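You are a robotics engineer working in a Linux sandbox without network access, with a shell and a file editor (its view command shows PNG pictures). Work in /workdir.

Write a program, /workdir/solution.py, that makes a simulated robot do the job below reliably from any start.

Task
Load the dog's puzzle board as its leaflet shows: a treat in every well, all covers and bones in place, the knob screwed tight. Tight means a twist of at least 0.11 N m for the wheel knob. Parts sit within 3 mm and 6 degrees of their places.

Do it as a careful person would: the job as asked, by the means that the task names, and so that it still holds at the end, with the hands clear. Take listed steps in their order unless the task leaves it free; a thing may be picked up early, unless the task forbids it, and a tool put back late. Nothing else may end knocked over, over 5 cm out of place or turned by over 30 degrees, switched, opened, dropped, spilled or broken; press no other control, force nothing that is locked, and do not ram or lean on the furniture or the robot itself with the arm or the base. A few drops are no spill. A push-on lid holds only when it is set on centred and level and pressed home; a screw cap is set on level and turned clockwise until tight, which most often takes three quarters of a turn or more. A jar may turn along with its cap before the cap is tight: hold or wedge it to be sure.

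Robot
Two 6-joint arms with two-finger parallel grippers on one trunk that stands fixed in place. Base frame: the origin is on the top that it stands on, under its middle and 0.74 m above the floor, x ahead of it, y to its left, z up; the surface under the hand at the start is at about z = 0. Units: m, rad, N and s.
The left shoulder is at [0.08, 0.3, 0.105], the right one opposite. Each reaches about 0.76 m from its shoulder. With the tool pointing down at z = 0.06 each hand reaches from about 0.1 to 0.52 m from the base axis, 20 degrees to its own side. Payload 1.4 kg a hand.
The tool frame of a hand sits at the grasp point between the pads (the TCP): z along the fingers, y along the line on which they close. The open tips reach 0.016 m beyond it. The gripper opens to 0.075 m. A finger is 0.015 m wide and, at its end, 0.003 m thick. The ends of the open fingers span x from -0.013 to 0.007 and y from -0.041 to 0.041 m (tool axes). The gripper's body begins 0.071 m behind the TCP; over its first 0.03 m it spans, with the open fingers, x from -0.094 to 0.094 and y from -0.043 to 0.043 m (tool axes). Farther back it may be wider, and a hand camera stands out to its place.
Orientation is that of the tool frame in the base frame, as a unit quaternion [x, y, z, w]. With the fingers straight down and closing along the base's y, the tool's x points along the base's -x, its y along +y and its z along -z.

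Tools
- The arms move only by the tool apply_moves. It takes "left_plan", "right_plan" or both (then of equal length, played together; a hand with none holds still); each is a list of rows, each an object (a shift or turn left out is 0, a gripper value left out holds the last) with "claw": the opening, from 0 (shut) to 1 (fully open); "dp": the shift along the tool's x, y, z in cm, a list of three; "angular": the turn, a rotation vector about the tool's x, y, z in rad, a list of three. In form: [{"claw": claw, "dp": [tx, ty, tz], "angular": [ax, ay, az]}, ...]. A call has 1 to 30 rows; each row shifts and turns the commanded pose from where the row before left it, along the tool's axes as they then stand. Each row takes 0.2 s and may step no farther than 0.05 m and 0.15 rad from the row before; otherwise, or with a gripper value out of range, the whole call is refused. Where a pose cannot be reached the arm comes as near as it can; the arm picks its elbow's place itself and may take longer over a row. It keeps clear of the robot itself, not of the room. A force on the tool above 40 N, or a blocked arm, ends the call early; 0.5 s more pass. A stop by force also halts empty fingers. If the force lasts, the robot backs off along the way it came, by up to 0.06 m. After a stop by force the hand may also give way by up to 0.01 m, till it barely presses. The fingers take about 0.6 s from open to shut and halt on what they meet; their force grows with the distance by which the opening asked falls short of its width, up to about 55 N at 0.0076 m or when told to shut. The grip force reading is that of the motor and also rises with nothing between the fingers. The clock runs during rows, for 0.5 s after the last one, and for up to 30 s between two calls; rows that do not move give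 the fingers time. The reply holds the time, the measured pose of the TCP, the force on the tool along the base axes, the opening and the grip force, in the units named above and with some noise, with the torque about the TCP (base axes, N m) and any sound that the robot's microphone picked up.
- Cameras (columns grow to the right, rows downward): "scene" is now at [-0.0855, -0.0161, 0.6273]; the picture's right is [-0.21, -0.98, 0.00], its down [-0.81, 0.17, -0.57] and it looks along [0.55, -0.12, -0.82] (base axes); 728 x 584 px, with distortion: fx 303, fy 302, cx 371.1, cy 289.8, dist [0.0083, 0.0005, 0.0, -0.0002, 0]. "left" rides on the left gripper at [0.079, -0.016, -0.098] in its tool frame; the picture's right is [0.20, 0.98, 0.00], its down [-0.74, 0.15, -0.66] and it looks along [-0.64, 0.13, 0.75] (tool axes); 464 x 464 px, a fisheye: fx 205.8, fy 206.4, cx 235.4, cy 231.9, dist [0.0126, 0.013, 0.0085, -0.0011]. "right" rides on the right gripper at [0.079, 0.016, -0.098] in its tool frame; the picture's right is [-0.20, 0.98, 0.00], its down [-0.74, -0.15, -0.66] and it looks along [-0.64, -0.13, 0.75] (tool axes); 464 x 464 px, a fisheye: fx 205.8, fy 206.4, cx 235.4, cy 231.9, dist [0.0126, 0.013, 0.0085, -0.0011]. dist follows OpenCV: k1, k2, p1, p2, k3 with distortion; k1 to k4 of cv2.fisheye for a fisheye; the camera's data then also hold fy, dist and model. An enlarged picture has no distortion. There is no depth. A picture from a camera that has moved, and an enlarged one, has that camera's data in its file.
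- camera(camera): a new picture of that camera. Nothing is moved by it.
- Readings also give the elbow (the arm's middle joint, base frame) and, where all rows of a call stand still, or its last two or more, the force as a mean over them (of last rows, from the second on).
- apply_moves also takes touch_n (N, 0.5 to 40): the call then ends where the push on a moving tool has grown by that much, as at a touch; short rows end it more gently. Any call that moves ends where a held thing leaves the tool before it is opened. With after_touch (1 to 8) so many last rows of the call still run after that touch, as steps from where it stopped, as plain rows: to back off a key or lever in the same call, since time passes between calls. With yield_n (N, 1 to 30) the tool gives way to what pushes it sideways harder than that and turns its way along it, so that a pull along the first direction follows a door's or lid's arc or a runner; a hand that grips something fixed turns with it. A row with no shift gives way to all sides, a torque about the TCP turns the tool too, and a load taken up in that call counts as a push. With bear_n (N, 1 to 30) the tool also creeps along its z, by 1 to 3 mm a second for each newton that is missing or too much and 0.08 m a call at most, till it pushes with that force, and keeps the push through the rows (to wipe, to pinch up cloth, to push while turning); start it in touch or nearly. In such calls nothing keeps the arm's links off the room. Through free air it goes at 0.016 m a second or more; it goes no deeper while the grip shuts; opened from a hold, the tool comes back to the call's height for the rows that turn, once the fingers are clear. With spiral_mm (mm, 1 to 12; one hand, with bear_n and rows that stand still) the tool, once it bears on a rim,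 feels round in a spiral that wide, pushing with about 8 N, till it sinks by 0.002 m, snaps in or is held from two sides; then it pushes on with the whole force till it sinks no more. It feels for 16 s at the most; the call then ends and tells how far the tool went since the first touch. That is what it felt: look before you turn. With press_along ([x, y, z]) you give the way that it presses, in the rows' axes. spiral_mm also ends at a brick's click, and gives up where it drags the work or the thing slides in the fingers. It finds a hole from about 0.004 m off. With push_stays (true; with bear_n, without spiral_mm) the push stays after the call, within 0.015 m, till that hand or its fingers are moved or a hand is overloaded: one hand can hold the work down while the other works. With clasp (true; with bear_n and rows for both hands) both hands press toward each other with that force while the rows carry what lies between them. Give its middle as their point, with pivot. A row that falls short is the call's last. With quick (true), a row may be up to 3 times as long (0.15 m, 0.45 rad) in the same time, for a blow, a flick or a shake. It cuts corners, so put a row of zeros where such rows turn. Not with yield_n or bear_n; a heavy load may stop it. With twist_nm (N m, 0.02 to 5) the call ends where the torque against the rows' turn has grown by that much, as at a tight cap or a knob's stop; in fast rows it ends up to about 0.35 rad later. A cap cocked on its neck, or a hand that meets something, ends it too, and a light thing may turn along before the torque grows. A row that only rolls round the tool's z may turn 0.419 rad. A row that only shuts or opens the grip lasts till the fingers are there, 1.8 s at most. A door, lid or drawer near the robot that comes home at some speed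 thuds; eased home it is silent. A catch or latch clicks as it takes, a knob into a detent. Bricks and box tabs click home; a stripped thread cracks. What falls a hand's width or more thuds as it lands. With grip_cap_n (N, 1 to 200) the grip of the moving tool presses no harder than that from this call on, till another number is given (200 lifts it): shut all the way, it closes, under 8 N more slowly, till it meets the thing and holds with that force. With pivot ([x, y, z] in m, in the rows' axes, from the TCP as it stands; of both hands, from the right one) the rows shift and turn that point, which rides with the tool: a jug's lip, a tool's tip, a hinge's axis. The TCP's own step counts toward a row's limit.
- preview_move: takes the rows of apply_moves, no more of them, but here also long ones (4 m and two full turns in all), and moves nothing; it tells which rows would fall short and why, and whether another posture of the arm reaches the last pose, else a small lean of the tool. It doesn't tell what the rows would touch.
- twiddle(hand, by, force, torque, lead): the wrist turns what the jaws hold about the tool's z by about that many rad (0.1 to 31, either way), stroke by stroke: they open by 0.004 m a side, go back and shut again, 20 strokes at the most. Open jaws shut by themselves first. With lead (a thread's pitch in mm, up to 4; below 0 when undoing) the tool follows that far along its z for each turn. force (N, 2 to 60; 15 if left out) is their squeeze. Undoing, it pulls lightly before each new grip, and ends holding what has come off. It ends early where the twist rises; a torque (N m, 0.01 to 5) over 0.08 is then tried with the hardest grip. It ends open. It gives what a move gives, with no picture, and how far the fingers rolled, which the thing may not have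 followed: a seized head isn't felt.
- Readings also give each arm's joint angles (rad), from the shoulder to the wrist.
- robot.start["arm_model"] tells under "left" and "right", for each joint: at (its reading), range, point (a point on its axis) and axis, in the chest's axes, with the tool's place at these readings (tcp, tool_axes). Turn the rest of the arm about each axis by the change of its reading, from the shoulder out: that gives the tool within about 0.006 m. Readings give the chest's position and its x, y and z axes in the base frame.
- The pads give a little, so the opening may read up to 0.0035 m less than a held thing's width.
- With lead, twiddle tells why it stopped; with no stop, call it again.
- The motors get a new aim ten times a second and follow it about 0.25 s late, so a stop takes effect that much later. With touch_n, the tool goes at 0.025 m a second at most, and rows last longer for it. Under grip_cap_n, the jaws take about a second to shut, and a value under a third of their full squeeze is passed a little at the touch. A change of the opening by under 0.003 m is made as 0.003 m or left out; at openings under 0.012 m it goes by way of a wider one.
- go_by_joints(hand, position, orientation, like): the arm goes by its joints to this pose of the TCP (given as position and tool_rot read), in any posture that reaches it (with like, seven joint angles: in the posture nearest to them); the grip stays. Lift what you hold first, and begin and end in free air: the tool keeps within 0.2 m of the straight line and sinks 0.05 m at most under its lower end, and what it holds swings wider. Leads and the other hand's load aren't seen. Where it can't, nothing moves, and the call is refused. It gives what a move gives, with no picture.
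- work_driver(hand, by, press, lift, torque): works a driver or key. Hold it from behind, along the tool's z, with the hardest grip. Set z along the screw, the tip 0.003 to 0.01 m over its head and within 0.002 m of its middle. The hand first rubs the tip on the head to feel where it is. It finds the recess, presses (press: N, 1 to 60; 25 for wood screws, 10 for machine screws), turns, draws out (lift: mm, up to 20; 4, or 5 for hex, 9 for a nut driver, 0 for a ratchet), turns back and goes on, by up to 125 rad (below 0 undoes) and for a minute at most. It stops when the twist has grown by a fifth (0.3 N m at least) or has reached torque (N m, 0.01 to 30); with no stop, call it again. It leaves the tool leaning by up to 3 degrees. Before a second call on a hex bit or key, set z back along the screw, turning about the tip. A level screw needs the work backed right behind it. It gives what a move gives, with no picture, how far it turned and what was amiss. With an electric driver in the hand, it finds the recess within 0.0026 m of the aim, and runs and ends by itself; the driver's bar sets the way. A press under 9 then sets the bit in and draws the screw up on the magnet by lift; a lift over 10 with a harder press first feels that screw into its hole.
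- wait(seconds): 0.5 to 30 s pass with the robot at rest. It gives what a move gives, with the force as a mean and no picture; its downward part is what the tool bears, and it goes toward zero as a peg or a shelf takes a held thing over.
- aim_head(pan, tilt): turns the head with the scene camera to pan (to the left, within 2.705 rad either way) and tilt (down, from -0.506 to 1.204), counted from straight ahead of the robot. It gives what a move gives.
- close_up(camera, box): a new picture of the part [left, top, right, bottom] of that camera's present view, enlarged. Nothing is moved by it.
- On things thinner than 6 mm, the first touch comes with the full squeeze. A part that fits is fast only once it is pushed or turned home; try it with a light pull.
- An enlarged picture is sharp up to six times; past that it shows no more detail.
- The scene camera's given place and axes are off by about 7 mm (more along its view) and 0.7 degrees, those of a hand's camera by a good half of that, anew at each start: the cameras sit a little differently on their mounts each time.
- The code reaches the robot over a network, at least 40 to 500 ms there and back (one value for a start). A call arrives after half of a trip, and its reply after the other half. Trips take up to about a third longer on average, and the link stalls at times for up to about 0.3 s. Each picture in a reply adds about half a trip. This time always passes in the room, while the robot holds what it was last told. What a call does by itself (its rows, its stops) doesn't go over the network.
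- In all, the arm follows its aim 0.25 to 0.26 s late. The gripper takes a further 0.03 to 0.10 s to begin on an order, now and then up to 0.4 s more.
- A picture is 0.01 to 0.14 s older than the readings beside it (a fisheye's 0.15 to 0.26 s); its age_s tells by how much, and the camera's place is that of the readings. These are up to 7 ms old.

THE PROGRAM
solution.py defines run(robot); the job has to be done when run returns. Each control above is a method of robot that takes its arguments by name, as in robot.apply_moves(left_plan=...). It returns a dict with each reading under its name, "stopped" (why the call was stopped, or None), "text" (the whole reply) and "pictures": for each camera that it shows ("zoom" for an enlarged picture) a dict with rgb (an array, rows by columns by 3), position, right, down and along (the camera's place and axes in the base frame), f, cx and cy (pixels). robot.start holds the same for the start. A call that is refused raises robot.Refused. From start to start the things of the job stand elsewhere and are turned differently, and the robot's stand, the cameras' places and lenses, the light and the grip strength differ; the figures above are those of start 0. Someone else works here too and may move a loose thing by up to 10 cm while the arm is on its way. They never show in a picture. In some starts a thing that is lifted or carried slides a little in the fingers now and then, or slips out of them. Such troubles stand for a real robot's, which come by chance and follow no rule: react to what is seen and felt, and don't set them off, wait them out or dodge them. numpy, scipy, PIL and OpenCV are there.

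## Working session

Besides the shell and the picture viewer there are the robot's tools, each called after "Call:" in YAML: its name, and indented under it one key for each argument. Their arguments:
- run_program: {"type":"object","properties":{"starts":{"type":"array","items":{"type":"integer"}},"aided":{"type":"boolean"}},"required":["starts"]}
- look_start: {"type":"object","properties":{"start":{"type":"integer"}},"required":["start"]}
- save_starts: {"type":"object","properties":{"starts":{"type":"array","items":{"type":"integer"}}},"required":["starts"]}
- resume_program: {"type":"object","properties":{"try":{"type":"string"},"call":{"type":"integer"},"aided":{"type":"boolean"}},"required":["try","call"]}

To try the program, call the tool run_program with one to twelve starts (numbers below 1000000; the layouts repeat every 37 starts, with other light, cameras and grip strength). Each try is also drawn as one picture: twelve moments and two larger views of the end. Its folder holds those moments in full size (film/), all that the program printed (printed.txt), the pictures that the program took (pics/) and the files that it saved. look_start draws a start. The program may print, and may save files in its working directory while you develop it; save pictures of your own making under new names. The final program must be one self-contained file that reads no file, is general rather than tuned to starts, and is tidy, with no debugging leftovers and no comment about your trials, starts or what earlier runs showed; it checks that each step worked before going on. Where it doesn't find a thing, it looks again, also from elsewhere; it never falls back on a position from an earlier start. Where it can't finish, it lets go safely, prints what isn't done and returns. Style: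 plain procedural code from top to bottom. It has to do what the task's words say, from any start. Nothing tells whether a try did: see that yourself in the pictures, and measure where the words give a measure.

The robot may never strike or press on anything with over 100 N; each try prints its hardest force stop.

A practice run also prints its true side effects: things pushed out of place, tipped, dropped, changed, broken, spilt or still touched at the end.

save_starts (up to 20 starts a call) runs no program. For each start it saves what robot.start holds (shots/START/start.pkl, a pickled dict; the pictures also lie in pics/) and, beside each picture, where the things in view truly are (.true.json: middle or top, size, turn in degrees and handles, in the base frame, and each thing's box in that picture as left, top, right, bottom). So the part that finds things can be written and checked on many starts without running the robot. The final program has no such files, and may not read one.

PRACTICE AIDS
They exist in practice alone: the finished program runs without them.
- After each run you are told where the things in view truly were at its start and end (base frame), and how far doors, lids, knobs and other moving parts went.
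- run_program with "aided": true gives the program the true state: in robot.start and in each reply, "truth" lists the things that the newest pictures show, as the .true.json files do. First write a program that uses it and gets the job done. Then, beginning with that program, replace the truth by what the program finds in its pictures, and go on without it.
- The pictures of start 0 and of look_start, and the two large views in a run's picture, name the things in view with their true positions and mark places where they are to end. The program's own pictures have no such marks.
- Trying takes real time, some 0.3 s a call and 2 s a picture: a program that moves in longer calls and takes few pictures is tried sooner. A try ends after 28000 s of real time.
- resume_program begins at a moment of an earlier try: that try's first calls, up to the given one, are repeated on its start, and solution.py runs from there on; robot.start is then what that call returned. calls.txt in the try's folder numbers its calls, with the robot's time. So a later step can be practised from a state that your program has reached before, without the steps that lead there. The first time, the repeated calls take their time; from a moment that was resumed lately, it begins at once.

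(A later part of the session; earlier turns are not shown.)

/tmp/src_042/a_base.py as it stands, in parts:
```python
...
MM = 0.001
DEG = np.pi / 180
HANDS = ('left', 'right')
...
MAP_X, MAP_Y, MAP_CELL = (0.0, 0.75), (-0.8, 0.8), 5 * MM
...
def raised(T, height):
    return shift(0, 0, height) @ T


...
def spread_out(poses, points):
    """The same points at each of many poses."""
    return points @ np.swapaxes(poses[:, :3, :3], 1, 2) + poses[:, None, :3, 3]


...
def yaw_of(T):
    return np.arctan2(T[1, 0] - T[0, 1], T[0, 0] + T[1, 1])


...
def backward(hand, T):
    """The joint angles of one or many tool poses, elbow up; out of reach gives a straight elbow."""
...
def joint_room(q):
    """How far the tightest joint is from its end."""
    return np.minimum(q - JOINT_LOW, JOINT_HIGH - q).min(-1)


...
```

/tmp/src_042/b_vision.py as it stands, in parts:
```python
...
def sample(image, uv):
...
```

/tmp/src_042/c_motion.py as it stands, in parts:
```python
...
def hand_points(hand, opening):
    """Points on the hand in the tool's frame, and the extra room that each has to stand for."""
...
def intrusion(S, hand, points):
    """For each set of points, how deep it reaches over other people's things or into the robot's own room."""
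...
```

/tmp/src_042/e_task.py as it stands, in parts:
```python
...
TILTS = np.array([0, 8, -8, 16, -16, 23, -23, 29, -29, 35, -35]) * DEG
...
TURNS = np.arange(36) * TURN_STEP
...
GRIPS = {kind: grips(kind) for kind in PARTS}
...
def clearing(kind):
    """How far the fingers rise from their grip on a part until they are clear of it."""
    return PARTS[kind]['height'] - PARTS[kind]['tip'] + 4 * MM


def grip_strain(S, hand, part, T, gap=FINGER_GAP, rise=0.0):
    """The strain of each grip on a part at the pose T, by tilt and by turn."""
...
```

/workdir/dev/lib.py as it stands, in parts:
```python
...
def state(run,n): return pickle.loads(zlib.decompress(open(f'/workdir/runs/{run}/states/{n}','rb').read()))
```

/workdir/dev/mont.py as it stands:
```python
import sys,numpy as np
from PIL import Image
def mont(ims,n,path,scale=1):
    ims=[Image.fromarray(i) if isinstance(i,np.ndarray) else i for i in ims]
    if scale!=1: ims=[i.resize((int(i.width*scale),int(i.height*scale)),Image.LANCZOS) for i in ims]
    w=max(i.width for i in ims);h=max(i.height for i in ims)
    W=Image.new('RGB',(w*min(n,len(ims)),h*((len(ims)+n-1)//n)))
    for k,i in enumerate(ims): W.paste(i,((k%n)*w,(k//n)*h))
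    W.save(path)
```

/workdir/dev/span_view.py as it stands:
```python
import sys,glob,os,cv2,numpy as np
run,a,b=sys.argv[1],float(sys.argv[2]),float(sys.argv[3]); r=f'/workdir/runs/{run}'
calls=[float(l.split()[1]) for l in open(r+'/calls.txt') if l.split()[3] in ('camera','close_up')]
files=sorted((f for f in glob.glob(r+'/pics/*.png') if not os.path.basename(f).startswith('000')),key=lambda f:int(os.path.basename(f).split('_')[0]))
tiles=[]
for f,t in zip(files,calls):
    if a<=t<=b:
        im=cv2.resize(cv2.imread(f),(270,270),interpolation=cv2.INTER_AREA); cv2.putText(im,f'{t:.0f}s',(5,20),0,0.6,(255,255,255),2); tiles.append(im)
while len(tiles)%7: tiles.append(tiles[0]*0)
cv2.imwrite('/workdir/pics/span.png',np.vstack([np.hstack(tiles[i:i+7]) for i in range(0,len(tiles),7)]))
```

View /workdir/runs/043_start751053/film.png

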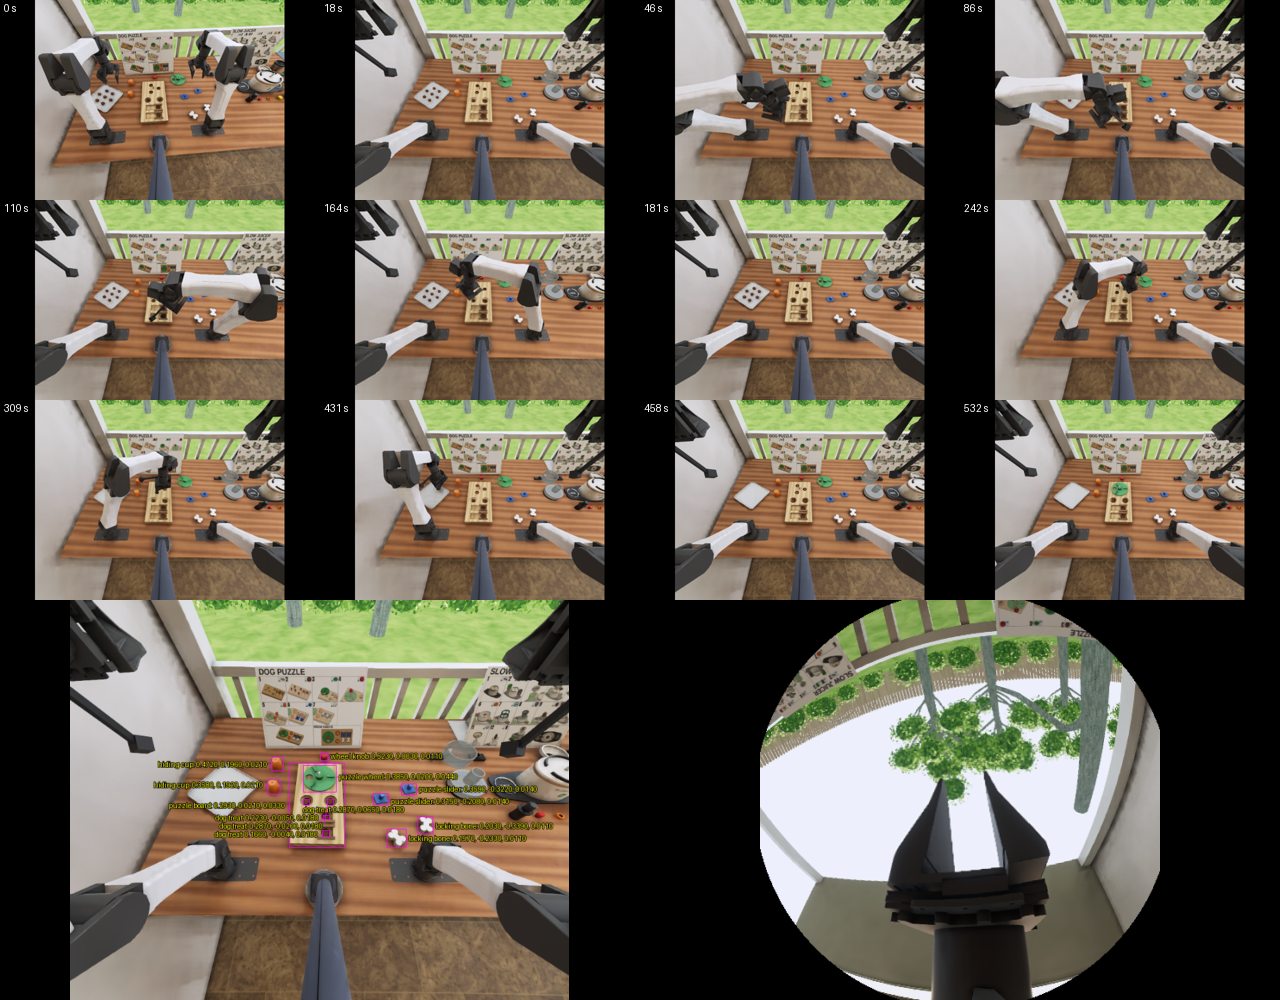

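```bash
cd /workdir && python dev/span_view.py 043_start751053 503 530; cat > /tmp/a.py <<'EOF'
import sys; sys.path.insert(0,'/workdir/dev')
from lib import *
for n in (341,349):
    S=state('043_start751053',n)
    part=[p for p in S['parts'] if p['kind']=='knob'][0]; print(n,part['pose'][:3,3]/MM,yaw_of(part['pose'])/DEG)
    for hand in HANDS:
        c=grip_strain(S,hand,part,part['pose'])
        tools=(part['pose']@GRIPS['knob']).reshape(-1,4,4)
        q=backward(hand,tools)-S['errors'][hand][:6]; q2=backward(hand,raised(tools,clearing('knob')))-S['errors'][hand][:6]
        room=np.minimum(joint_room(q),joint_room(q2)).reshape(c.shape)
        pts,extra=hand_points(hand,45*MM); P=spread_out(tools,pts); dep=intrusion(S,hand,P).reshape(c.shape)
        for i,k in zip(*np.where(room>0.0)): print(' ',hand,'tilt',round(TILTS[i]/DEG),'turn',round(TURNS[k]/DEG),'room',room[i,k].round(2),'q',q.reshape(*c.shape,6)[i,k],'intr',(dep[i,k]/MM).round(),'cost',c[i,k].round(2))
    if n==341:
        xs=np.arange(0.5,0.7,0.01); print([ (round(x,2),int(1000*sample(S['clutter'],((np.array([[[x,0.0]]])-[MAP_X[0],MAP_Y[0]])/MAP_CELL)[...,::-1])[0,0])) for x in xs])
EOF
python /tmp/a.py
```

```text
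341 [537.63   5.35  -0.56] -0.00023711213995963399
  left tilt -23 turn 90 room 0.14 q [-0.35  1.05  0.78  1.21  0.42 -1.91] intr 6.0 cost 1.4
  left tilt 29 turn 0 room 0.2 q [-0.58  0.97  0.84  0.95 -0.23 -0.48] intr 4.0 cost inf
  left tilt 29 turn 10 room 0.03 q [-0.6   1.04  0.71  1.08 -0.31 -0.66] intr 6.0 cost inf
  left tilt 29 turn 290 room 0.1 q [-0.48  1.01  0.76  1.03  0.37  0.72] intr 14.0 cost 3.91
  left tilt 29 turn 300 room 0.24 q [-0.49  0.95  0.87  0.92  0.3   0.54] intr 20.0 cost 4.15
  left tilt 29 turn 310 room 0.32 q [-0.5   0.92  0.95  0.85  0.21  0.37] intr 22.0 cost inf
  left tilt 29 turn 320 room 0.36 q [-0.52  0.9   0.99  0.81  0.12  0.2 ] intr 22.0 cost inf
  left tilt 29 turn 330 room 0.37 q [-0.54  0.89  0.99  0.8   0.03  0.03] intr 23.0 cost inf
  left tilt 29 turn 340 room 0.35 q [-0.55  0.9   0.98  0.82 -0.06 -0.14] intr 21.0 cost inf
  left tilt 29 turn 350 room 0.29 q [-0.57  0.93  0.93  0.87 -0.15 -0.31] intr 11.0 cost inf
  left tilt -29 turn 90 room 0.16 q [-0.32  1.01  0.91  1.09  0.52 -1.9 ] intr 6.0 cost 1.25
  left tilt -29 turn 210 room 0.11 q [-0.75  1.07  0.8   1.18 -0.44  1.95] intr 0.0 cost inf
  left tilt 35 turn 0 room 0.47 q [-0.6   0.85  1.09  0.74 -0.3  -0.47] intr 0.0 cost inf
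  left tilt 35 turn 10 room 0.33 q [-0.62  0.92  0.96  0.87 -0.39 -0.65] intr 0.0 cost inf
  left tilt 35 turn 20 room 0.11 q [-0.63  1.02  0.77  1.05 -0.46 -0.85] intr 0.0 cost inf
  left tilt 35 turn 280 room 0.2 q [-0.44  0.98  0.84  0.98  0.53  0.9 ] intr 5.0 cost 1.33
  left tilt 35 turn 290 room 0.39 q [-0.45  0.89  1.01  0.82  0.45  0.71] intr 8.0 cost inf
  left tilt 35 turn 300 room 0.5 q [-0.47  0.84  1.12  0.7   0.35  0.53] intr 9.0 cost inf
  left tilt 35 turn 310 room 0.58 q [-0.49  0.8   1.19  0.62  0.25  0.36] intr 9.0 cost inf
  left tilt 35 turn 320 room 0.62 q [-0.51  0.78  1.23  0.58  0.14  0.2 ] intr 14.0 cost inf
  left tilt 35 turn 330 room 0.63 q [-0.54  0.78  1.24  0.57  0.03  0.03] intr 9.0 cost inf
  left tilt 35 turn 340 room 0.61 q [-0.56  0.79  1.22  0.59 -0.09 -0.13] intr 4.0 cost inf
  left tilt 35 turn 350 room 0.56 q [-0.58  0.81  1.17  0.65 -0.2  -0.3 ] intr 0.0 cost inf
  left tilt -35 turn 90 room 0.17 q [-0.3   0.98  1.02  0.98  0.62 -1.89] intr 6.0 cost 1.2
  left tilt -35 turn 210 room 0.12 q [-0.77  1.04  0.9   1.08 -0.54  1.94] intr 0.0 cost inf
  right tilt -23 turn 270 room 0.04 q [ 0.4   1.07  0.75  1.18 -0.35  2.02] intr 1.0 cost inf
  right tilt 29 turn 0 room 0.12 q [0.63 1.01 0.78 0.96 0.3  0.58] intr 4.0 cost inf
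  right tilt 29 turn 10 room 0.24 q [0.62 0.96 0.88 0.87 0.22 0.41] intr 6.0 cost inf
  right tilt 29 turn 20 room 0.3 q [0.6  0.93 0.93 0.81 0.13 0.24] intr 12.0 cost inf
  right tilt 29 turn 30 room 0.33 q [0.58 0.92 0.96 0.79 0.04 0.07] intr 19.0 cost inf
  right tilt 29 turn 40 room 0.32 q [ 0.57  0.92  0.95  0.8  -0.05 -0.1 ] intr 22.0 cost inf
  right tilt 29 turn 50 room 0.27 q [ 0.55  0.94  0.91  0.83 -0.14 -0.27] intr 22.0 cost 4.41
  right tilt 29 turn 60 room 0.19 q [ 0.54  0.98  0.84  0.91 -0.23 -0.44] intr 22.0 cost 3.81
  right tilt 29 turn 70 room 0.02 q [ 0.52  1.04  0.71  1.02 -0.31 -0.62] intr 22.0 cost inf
  right tilt -29 turn 150 room 0.04 q [ 0.79  1.13  0.7   1.2   0.5  -1.85] intr 0.0 cost inf
  right tilt -29 turn 160 room 0.01 q [ 0.78  0.95  1.04  0.94  0.47 -2.05] intr 0.0 cost inf
  right tilt -29 turn 270 room 0.05 q [ 0.37  1.02  0.9   1.05 -0.45  2.01] intr 1.0 cost inf
  right tilt 35 turn 0 room 0.43 q [0.65 0.88 1.05 0.73 0.37 0.57] intr 0.0 cost inf
  right tilt 35 turn 10 room 0.52 q [0.63 0.84 1.14 0.63 0.27 0.4 ] intr 0.0 cost inf
  right tilt 35 turn 20 room 0.58 q [0.61 0.81 1.19 0.57 0.16 0.23] intr 0.0 cost inf
  right tilt 35 turn 30 room 0.61 q [0.59 0.8  1.21 0.55 0.05 0.07] intr 4.0 cost inf
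  right tilt 35 turn 40 room 0.6 q [ 0.56  0.8   1.21  0.56 -0.07 -0.09] intr 7.0 cost inf
  right tilt 35 turn 50 room 0.56 q [ 0.54  0.82  1.17  0.6  -0.18 -0.26] intr 9.0 cost inf
  right tilt 35 turn 60 room 0.48 q [ 0.52  0.86  1.1   0.67 -0.28 -0.43] intr 9.0 cost inf
  right tilt 35 turn 70 room 0.36 q [ 0.5   0.91  0.99  0.79 -0.38 -0.61] intr 12.0 cost 2.06
  right tilt 35 turn 80 room 0.16 q [ 0.49  1.    0.81  0.96 -0.46 -0.8 ] intr 10.0 cost 1.97
  right tilt 35 turn 350 room 0.27 q [0.67 0.95 0.91 0.87 0.45 0.76] intr 0.0 cost inf
  right tilt -35 turn 150 room 0.2 q [ 0.82  1.09  0.82  1.1   0.61 -1.83] intr 0.0 cost inf
  right tilt -35 turn 160 room 0.0 q [ 0.8   0.92  1.16  0.81  0.56 -2.06] intr 0.0 cost inf
  right tilt -35 turn 270 room 0.06 q [ 0.35  0.99  1.01  0.94 -0.56  2.  ] intr 1.0 cost inf
[(np.float64(0.5), -92), (np.float64(0.51), -82), (np.float64(0.52), -72), (np.float64(0.53), -63), (np.float64(0.54), -53), (np.float64(0.55), -44), (np.float64(0.56), -35), (np.float64(0.57), -25), (np.float64(0.58), -15), (np.float64(0.59), -5), (np.float64(0.6), 10), (np.float64(0.61), 20), (np.float64(0.62), 30), (np.float64(0.63), 40), (np.float64(0.64), 50), (np.float64(0.65), 60), (np.float64(0.66), 70), (np.float64(0.67), 80), (np.float64(0.68), 90), (np.float64(0.69), 100)]
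349 [531.8    4.02  -6.56] -0.00023711213995963453
  left tilt -16 turn 90 room 0.01 q [-0.39  1.09  0.68  1.31  0.3  -1.94] intr 0.0 cost inf
  left tilt 23 turn 310 room 0.0 q [-0.52  1.05  0.69  1.07  0.17  0.37] intr 24.0 cost inf
  left tilt 23 turn 320 room 0.05 q [-0.53  1.03  0.73  1.04  0.1   0.19] intr 25.0 cost inf
  left tilt 23 turn 330 room 0.07 q [-0.54  1.03  0.73  1.03  0.03  0.02] intr 24.0 cost inf
  left tilt 23 turn 340 room 0.04 q [-0.55  1.04  0.71  1.05 -0.04 -0.15] intr 26.0 cost inf
  left tilt -23 turn 90 room 0.14 q [-0.36  1.02  0.87  1.15  0.42 -1.92] intr 0.0 cost inf
  left tilt -23 turn 210 room 0.09 q [-0.73  1.09  0.73  1.25 -0.34  1.95] intr 4.0 cost inf
  left tilt 29 turn 0 room 0.28 q [-0.59  0.95  0.91  0.91 -0.24 -0.49] intr 0.0 cost inf
  left tilt 29 turn 10 room 0.14 q [-0.6   1.01  0.79  1.03 -0.31 -0.67] intr 0.0 cost inf
  left tilt 29 turn 280 room 0.01 q [-0.47  1.06  0.69  1.12  0.44  0.9 ] intr 1.0 cost inf
  left tilt 29 turn 290 room 0.2 q [-0.48  0.98  0.85  0.98  0.37  0.71] intr 6.0 cost inf
  left tilt 29 turn 300 room 0.32 q [-0.5   0.93  0.95  0.87  0.29  0.54] intr 10.0 cost inf
  left tilt 29 turn 310 room 0.39 q [-0.51  0.89  1.01  0.81  0.21  0.36] intr 12.0 cost inf
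  left tilt 29 turn 320 room 0.43 q [-0.53  0.88  1.05  0.77  0.12  0.19] intr 12.0 cost inf
  left tilt 29 turn 330 room 0.44 q [-0.55  0.87  1.05  0.76  0.02  0.03] intr 18.0 cost inf
  left tilt 29 turn 340 room 0.42 q [-0.56  0.88  1.03  0.78 -0.07 -0.14] intr 10.0 cost inf
  left tilt 29 turn 350 room 0.36 q [-0.58  0.91  0.99  0.83 -0.16 -0.31] intr 5.0 cost inf
  left tilt -29 turn 90 room 0.15 q [-0.33  0.98  0.99  1.04  0.52 -1.9 ] intr 0.0 cost inf
  left tilt -29 turn 210 room 0.12 q [-0.76  1.05  0.85  1.14 -0.44  1.94] intr 0.0 cost inf
  left tilt 35 turn 0 room 0.52 q [-0.61  0.84  1.13  0.7  -0.3  -0.48] intr 0.0 cost inf
  left tilt 35 turn 10 room 0.4 q [-0.63  0.9   1.02  0.83 -0.39 -0.66] intr 0.0 cost inf
  left tilt 35 turn 20 room 0.2 q [-0.64  0.99  0.84  1.01 -0.46 -0.86] intr 0.0 cost inf
  left tilt 35 turn 270 room 0.01 q [-0.43  1.07  0.69  1.14  0.59  1.1 ] intr 0.0 cost inf
  left tilt 35 turn 280 room 0.29 q [-0.44  0.95  0.92  0.93  0.52  0.9 ] intr 0.0 cost inf
  left tilt 35 turn 290 room 0.46 q [-0.46  0.87  1.07  0.77  0.44  0.71] intr 2.0 cost inf
  left tilt 35 turn 300 room 0.56 q [-0.48  0.82  1.17  0.66  0.35  0.53] intr 3.0 cost inf
  left tilt 35 turn 310 room 0.63 q [-0.5   0.79  1.24  0.59  0.24  0.35] intr 3.0 cost inf
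  left tilt 35 turn 320 room 0.67 q [-0.52  0.77  1.27  0.54  0.13  0.19] intr 6.0 cost inf
  left tilt 35 turn 330 room 0.68 q [-0.55  0.77  1.28  0.54  0.02  0.03] intr 3.0 cost inf
  left tilt 35 turn 340 room 0.66 q [-0.57  0.78  1.26  0.56 -0.09 -0.14] intr 0.0 cost inf
  left tilt 35 turn 350 room 0.61 q [-0.59  0.8   1.21  0.61 -0.2  -0.3 ] intr 0.0 cost inf
  left tilt -35 turn 80 room 0.06 q [-0.29  1.16  0.69  1.24  0.65 -1.68] intr 33.0 cost inf
  left tilt -35 turn 90 room 0.16 q [-0.31  0.96  1.08  0.93  0.62 -1.9 ] intr 0.0 cost inf
  left tilt -35 turn 210 room 0.13 q [-0.78  1.03  0.94  1.05 -0.55  1.93] intr 0.0 cost inf
  right tilt -23 turn 160 room 0.01 q [ 0.76  0.97  0.98  1.03  0.37 -2.05] intr 3.0 cost inf
  right tilt -23 turn 270 room 0.04 q [ 0.4   1.03  0.86  1.12 -0.35  2.02] intr 0.0 cost inf
  right tilt 29 turn 0 room 0.24 q [0.63 0.97 0.88 0.9  0.3  0.59] intr 0.0 cost inf
  right tilt 29 turn 10 room 0.33 q [0.62 0.93 0.96 0.82 0.22 0.41] intr 0.0 cost inf
  right tilt 29 turn 20 room 0.39 q [0.61 0.9  1.01 0.76 0.13 0.24] intr 5.0 cost inf
  right tilt 29 turn 30 room 0.41 q [0.59 0.89 1.03 0.74 0.04 0.07] intr 9.0 cost inf
  right tilt 29 turn 40 room 0.41 q [ 0.57  0.89  1.03  0.75 -0.05 -0.09] intr 12.0 cost inf
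  right tilt 29 turn 50 room 0.37 q [ 0.56  0.91  0.99  0.78 -0.14 -0.26] intr 12.0 cost inf
  right tilt 29 turn 60 room 0.3 q [ 0.54  0.94  0.93  0.85 -0.23 -0.44] intr 16.0 cost inf
  right tilt 29 turn 70 room 0.17 q [ 0.53  1.    0.82  0.95 -0.3  -0.61] intr 12.0 cost inf
  right tilt 29 turn 350 room 0.07 q [0.65 1.04 0.74 1.03 0.37 0.77] intr 5.0 cost inf
  right tilt -29 turn 150 room 0.17 q [ 0.8   1.09  0.79  1.15  0.5  -1.84] intr 0.0 cost inf
  right tilt -29 turn 160 room 0.01 q [ 0.78  0.93  1.1   0.9   0.47 -2.05] intr 0.0 cost inf
  right tilt -29 turn 270 room 0.05 q [ 0.38  0.99  0.98  1.   -0.45  2.01] intr 0.0 cost inf
  right tilt 35 turn 0 room 0.5 q [0.66 0.86 1.11 0.69 0.37 0.58] intr 0.0 cost inf
  right tilt 35 turn 10 room 0.59 q [0.64 0.82 1.2  0.59 0.27 0.4 ] intr 0.0 cost inf
  right tilt 35 turn 20 room 0.65 q [0.61 0.79 1.25 0.53 0.16 0.24] intr 0.0 cost inf
  right tilt 35 turn 30 room 0.67 q [0.59 0.78 1.27 0.51 0.05 0.07] intr 0.0 cost inf
  right tilt 35 turn 40 room 0.66 q [ 0.57  0.78  1.27  0.52 -0.07 -0.09] intr 1.0 cost inf
  right tilt 35 turn 50 room 0.63 q [ 0.54  0.8   1.23  0.56 -0.18 -0.26] intr 3.0 cost inf
  right tilt 35 turn 60 room 0.56 q [ 0.52  0.83  1.17  0.63 -0.28 -0.43] intr 3.0 cost inf
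  right tilt 35 turn 70 room 0.45 q [ 0.5   0.88  1.06  0.74 -0.38 -0.6 ] intr 6.0 cost inf
  right tilt 35 turn 80 room 0.28 q [ 0.49  0.96  0.91  0.9  -0.46 -0.79] intr 4.0 cost inf
  right tilt 35 turn 340 room 0.14 q [0.69 1.02 0.79 1.01 0.53 0.96] intr 0.0 cost inf
  right tilt 35 turn 350 room 0.36 q [0.67 0.92 0.98 0.82 0.46 0.76] intr 0.0 cost inf
  right tilt -35 turn 150 room 0.23 q [ 0.82  1.06  0.89  1.05  0.61 -1.83] intr 0.0 cost inf
  right tilt -35 turn 160 room 0.01 q [ 0.81  0.9   1.21  0.78  0.57 -2.05] intr 0.0 cost inf
  right tilt -35 turn 270 room 0.05 q [ 0.35  0.97  1.09  0.89 -0.56  2.  ] intr 0.0 cost inf
  right tilt -35 turn 280 room 0.04 q [ 0.34  1.17  0.68  1.21 -0.59  1.78] intr 24.0 cost inf
```

```bash
cd /workdir && ls && wc -l src/* && ls -d */ | head -50 && cat build.sh resume.sh
```

```text
build.sh
dev
pics
resume.sh
runs
shots
solution.py
src
start0
tools_layout.py
   335 src/a_base.py
   589 src/b_vision.py
   313 src/c_motion.py
   385 src/d_look.py
   694 src/e_task.py
  2316 total
dev/
pics/
runs/
shots/
src/
start0/
#!/bin/bash
# build.sh [final] [extra file]
cd /workdir
if [ "$1" = final ]; then cat src/[a-z]_*.py | grep -v '#DBG$' > solution.py; else cat src/[a-z]_*.py $1 > solution.py; fi
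python -m pyflakes solution.py 2>/dev/null; python -c "import ast;ast.parse(open('solution.py').read())"; wc -l solution.py
#!/bin/bash
# resume.sh run call [extra file]
cd /workdir; ./build.sh $3
python - "$1" "$2" <<'PY'
import sys,base64
b=base64.b64encode(open(f'runs/{sys.argv[1]}/states/{sys.argv[2]}','rb').read()).decode()
s=open('solution.py').read().replace('RESUME = None  #DBG',f'RESUME = "{b}"  #DBG'); open('solution.py','w').write(s); print(len(b))
PY
```

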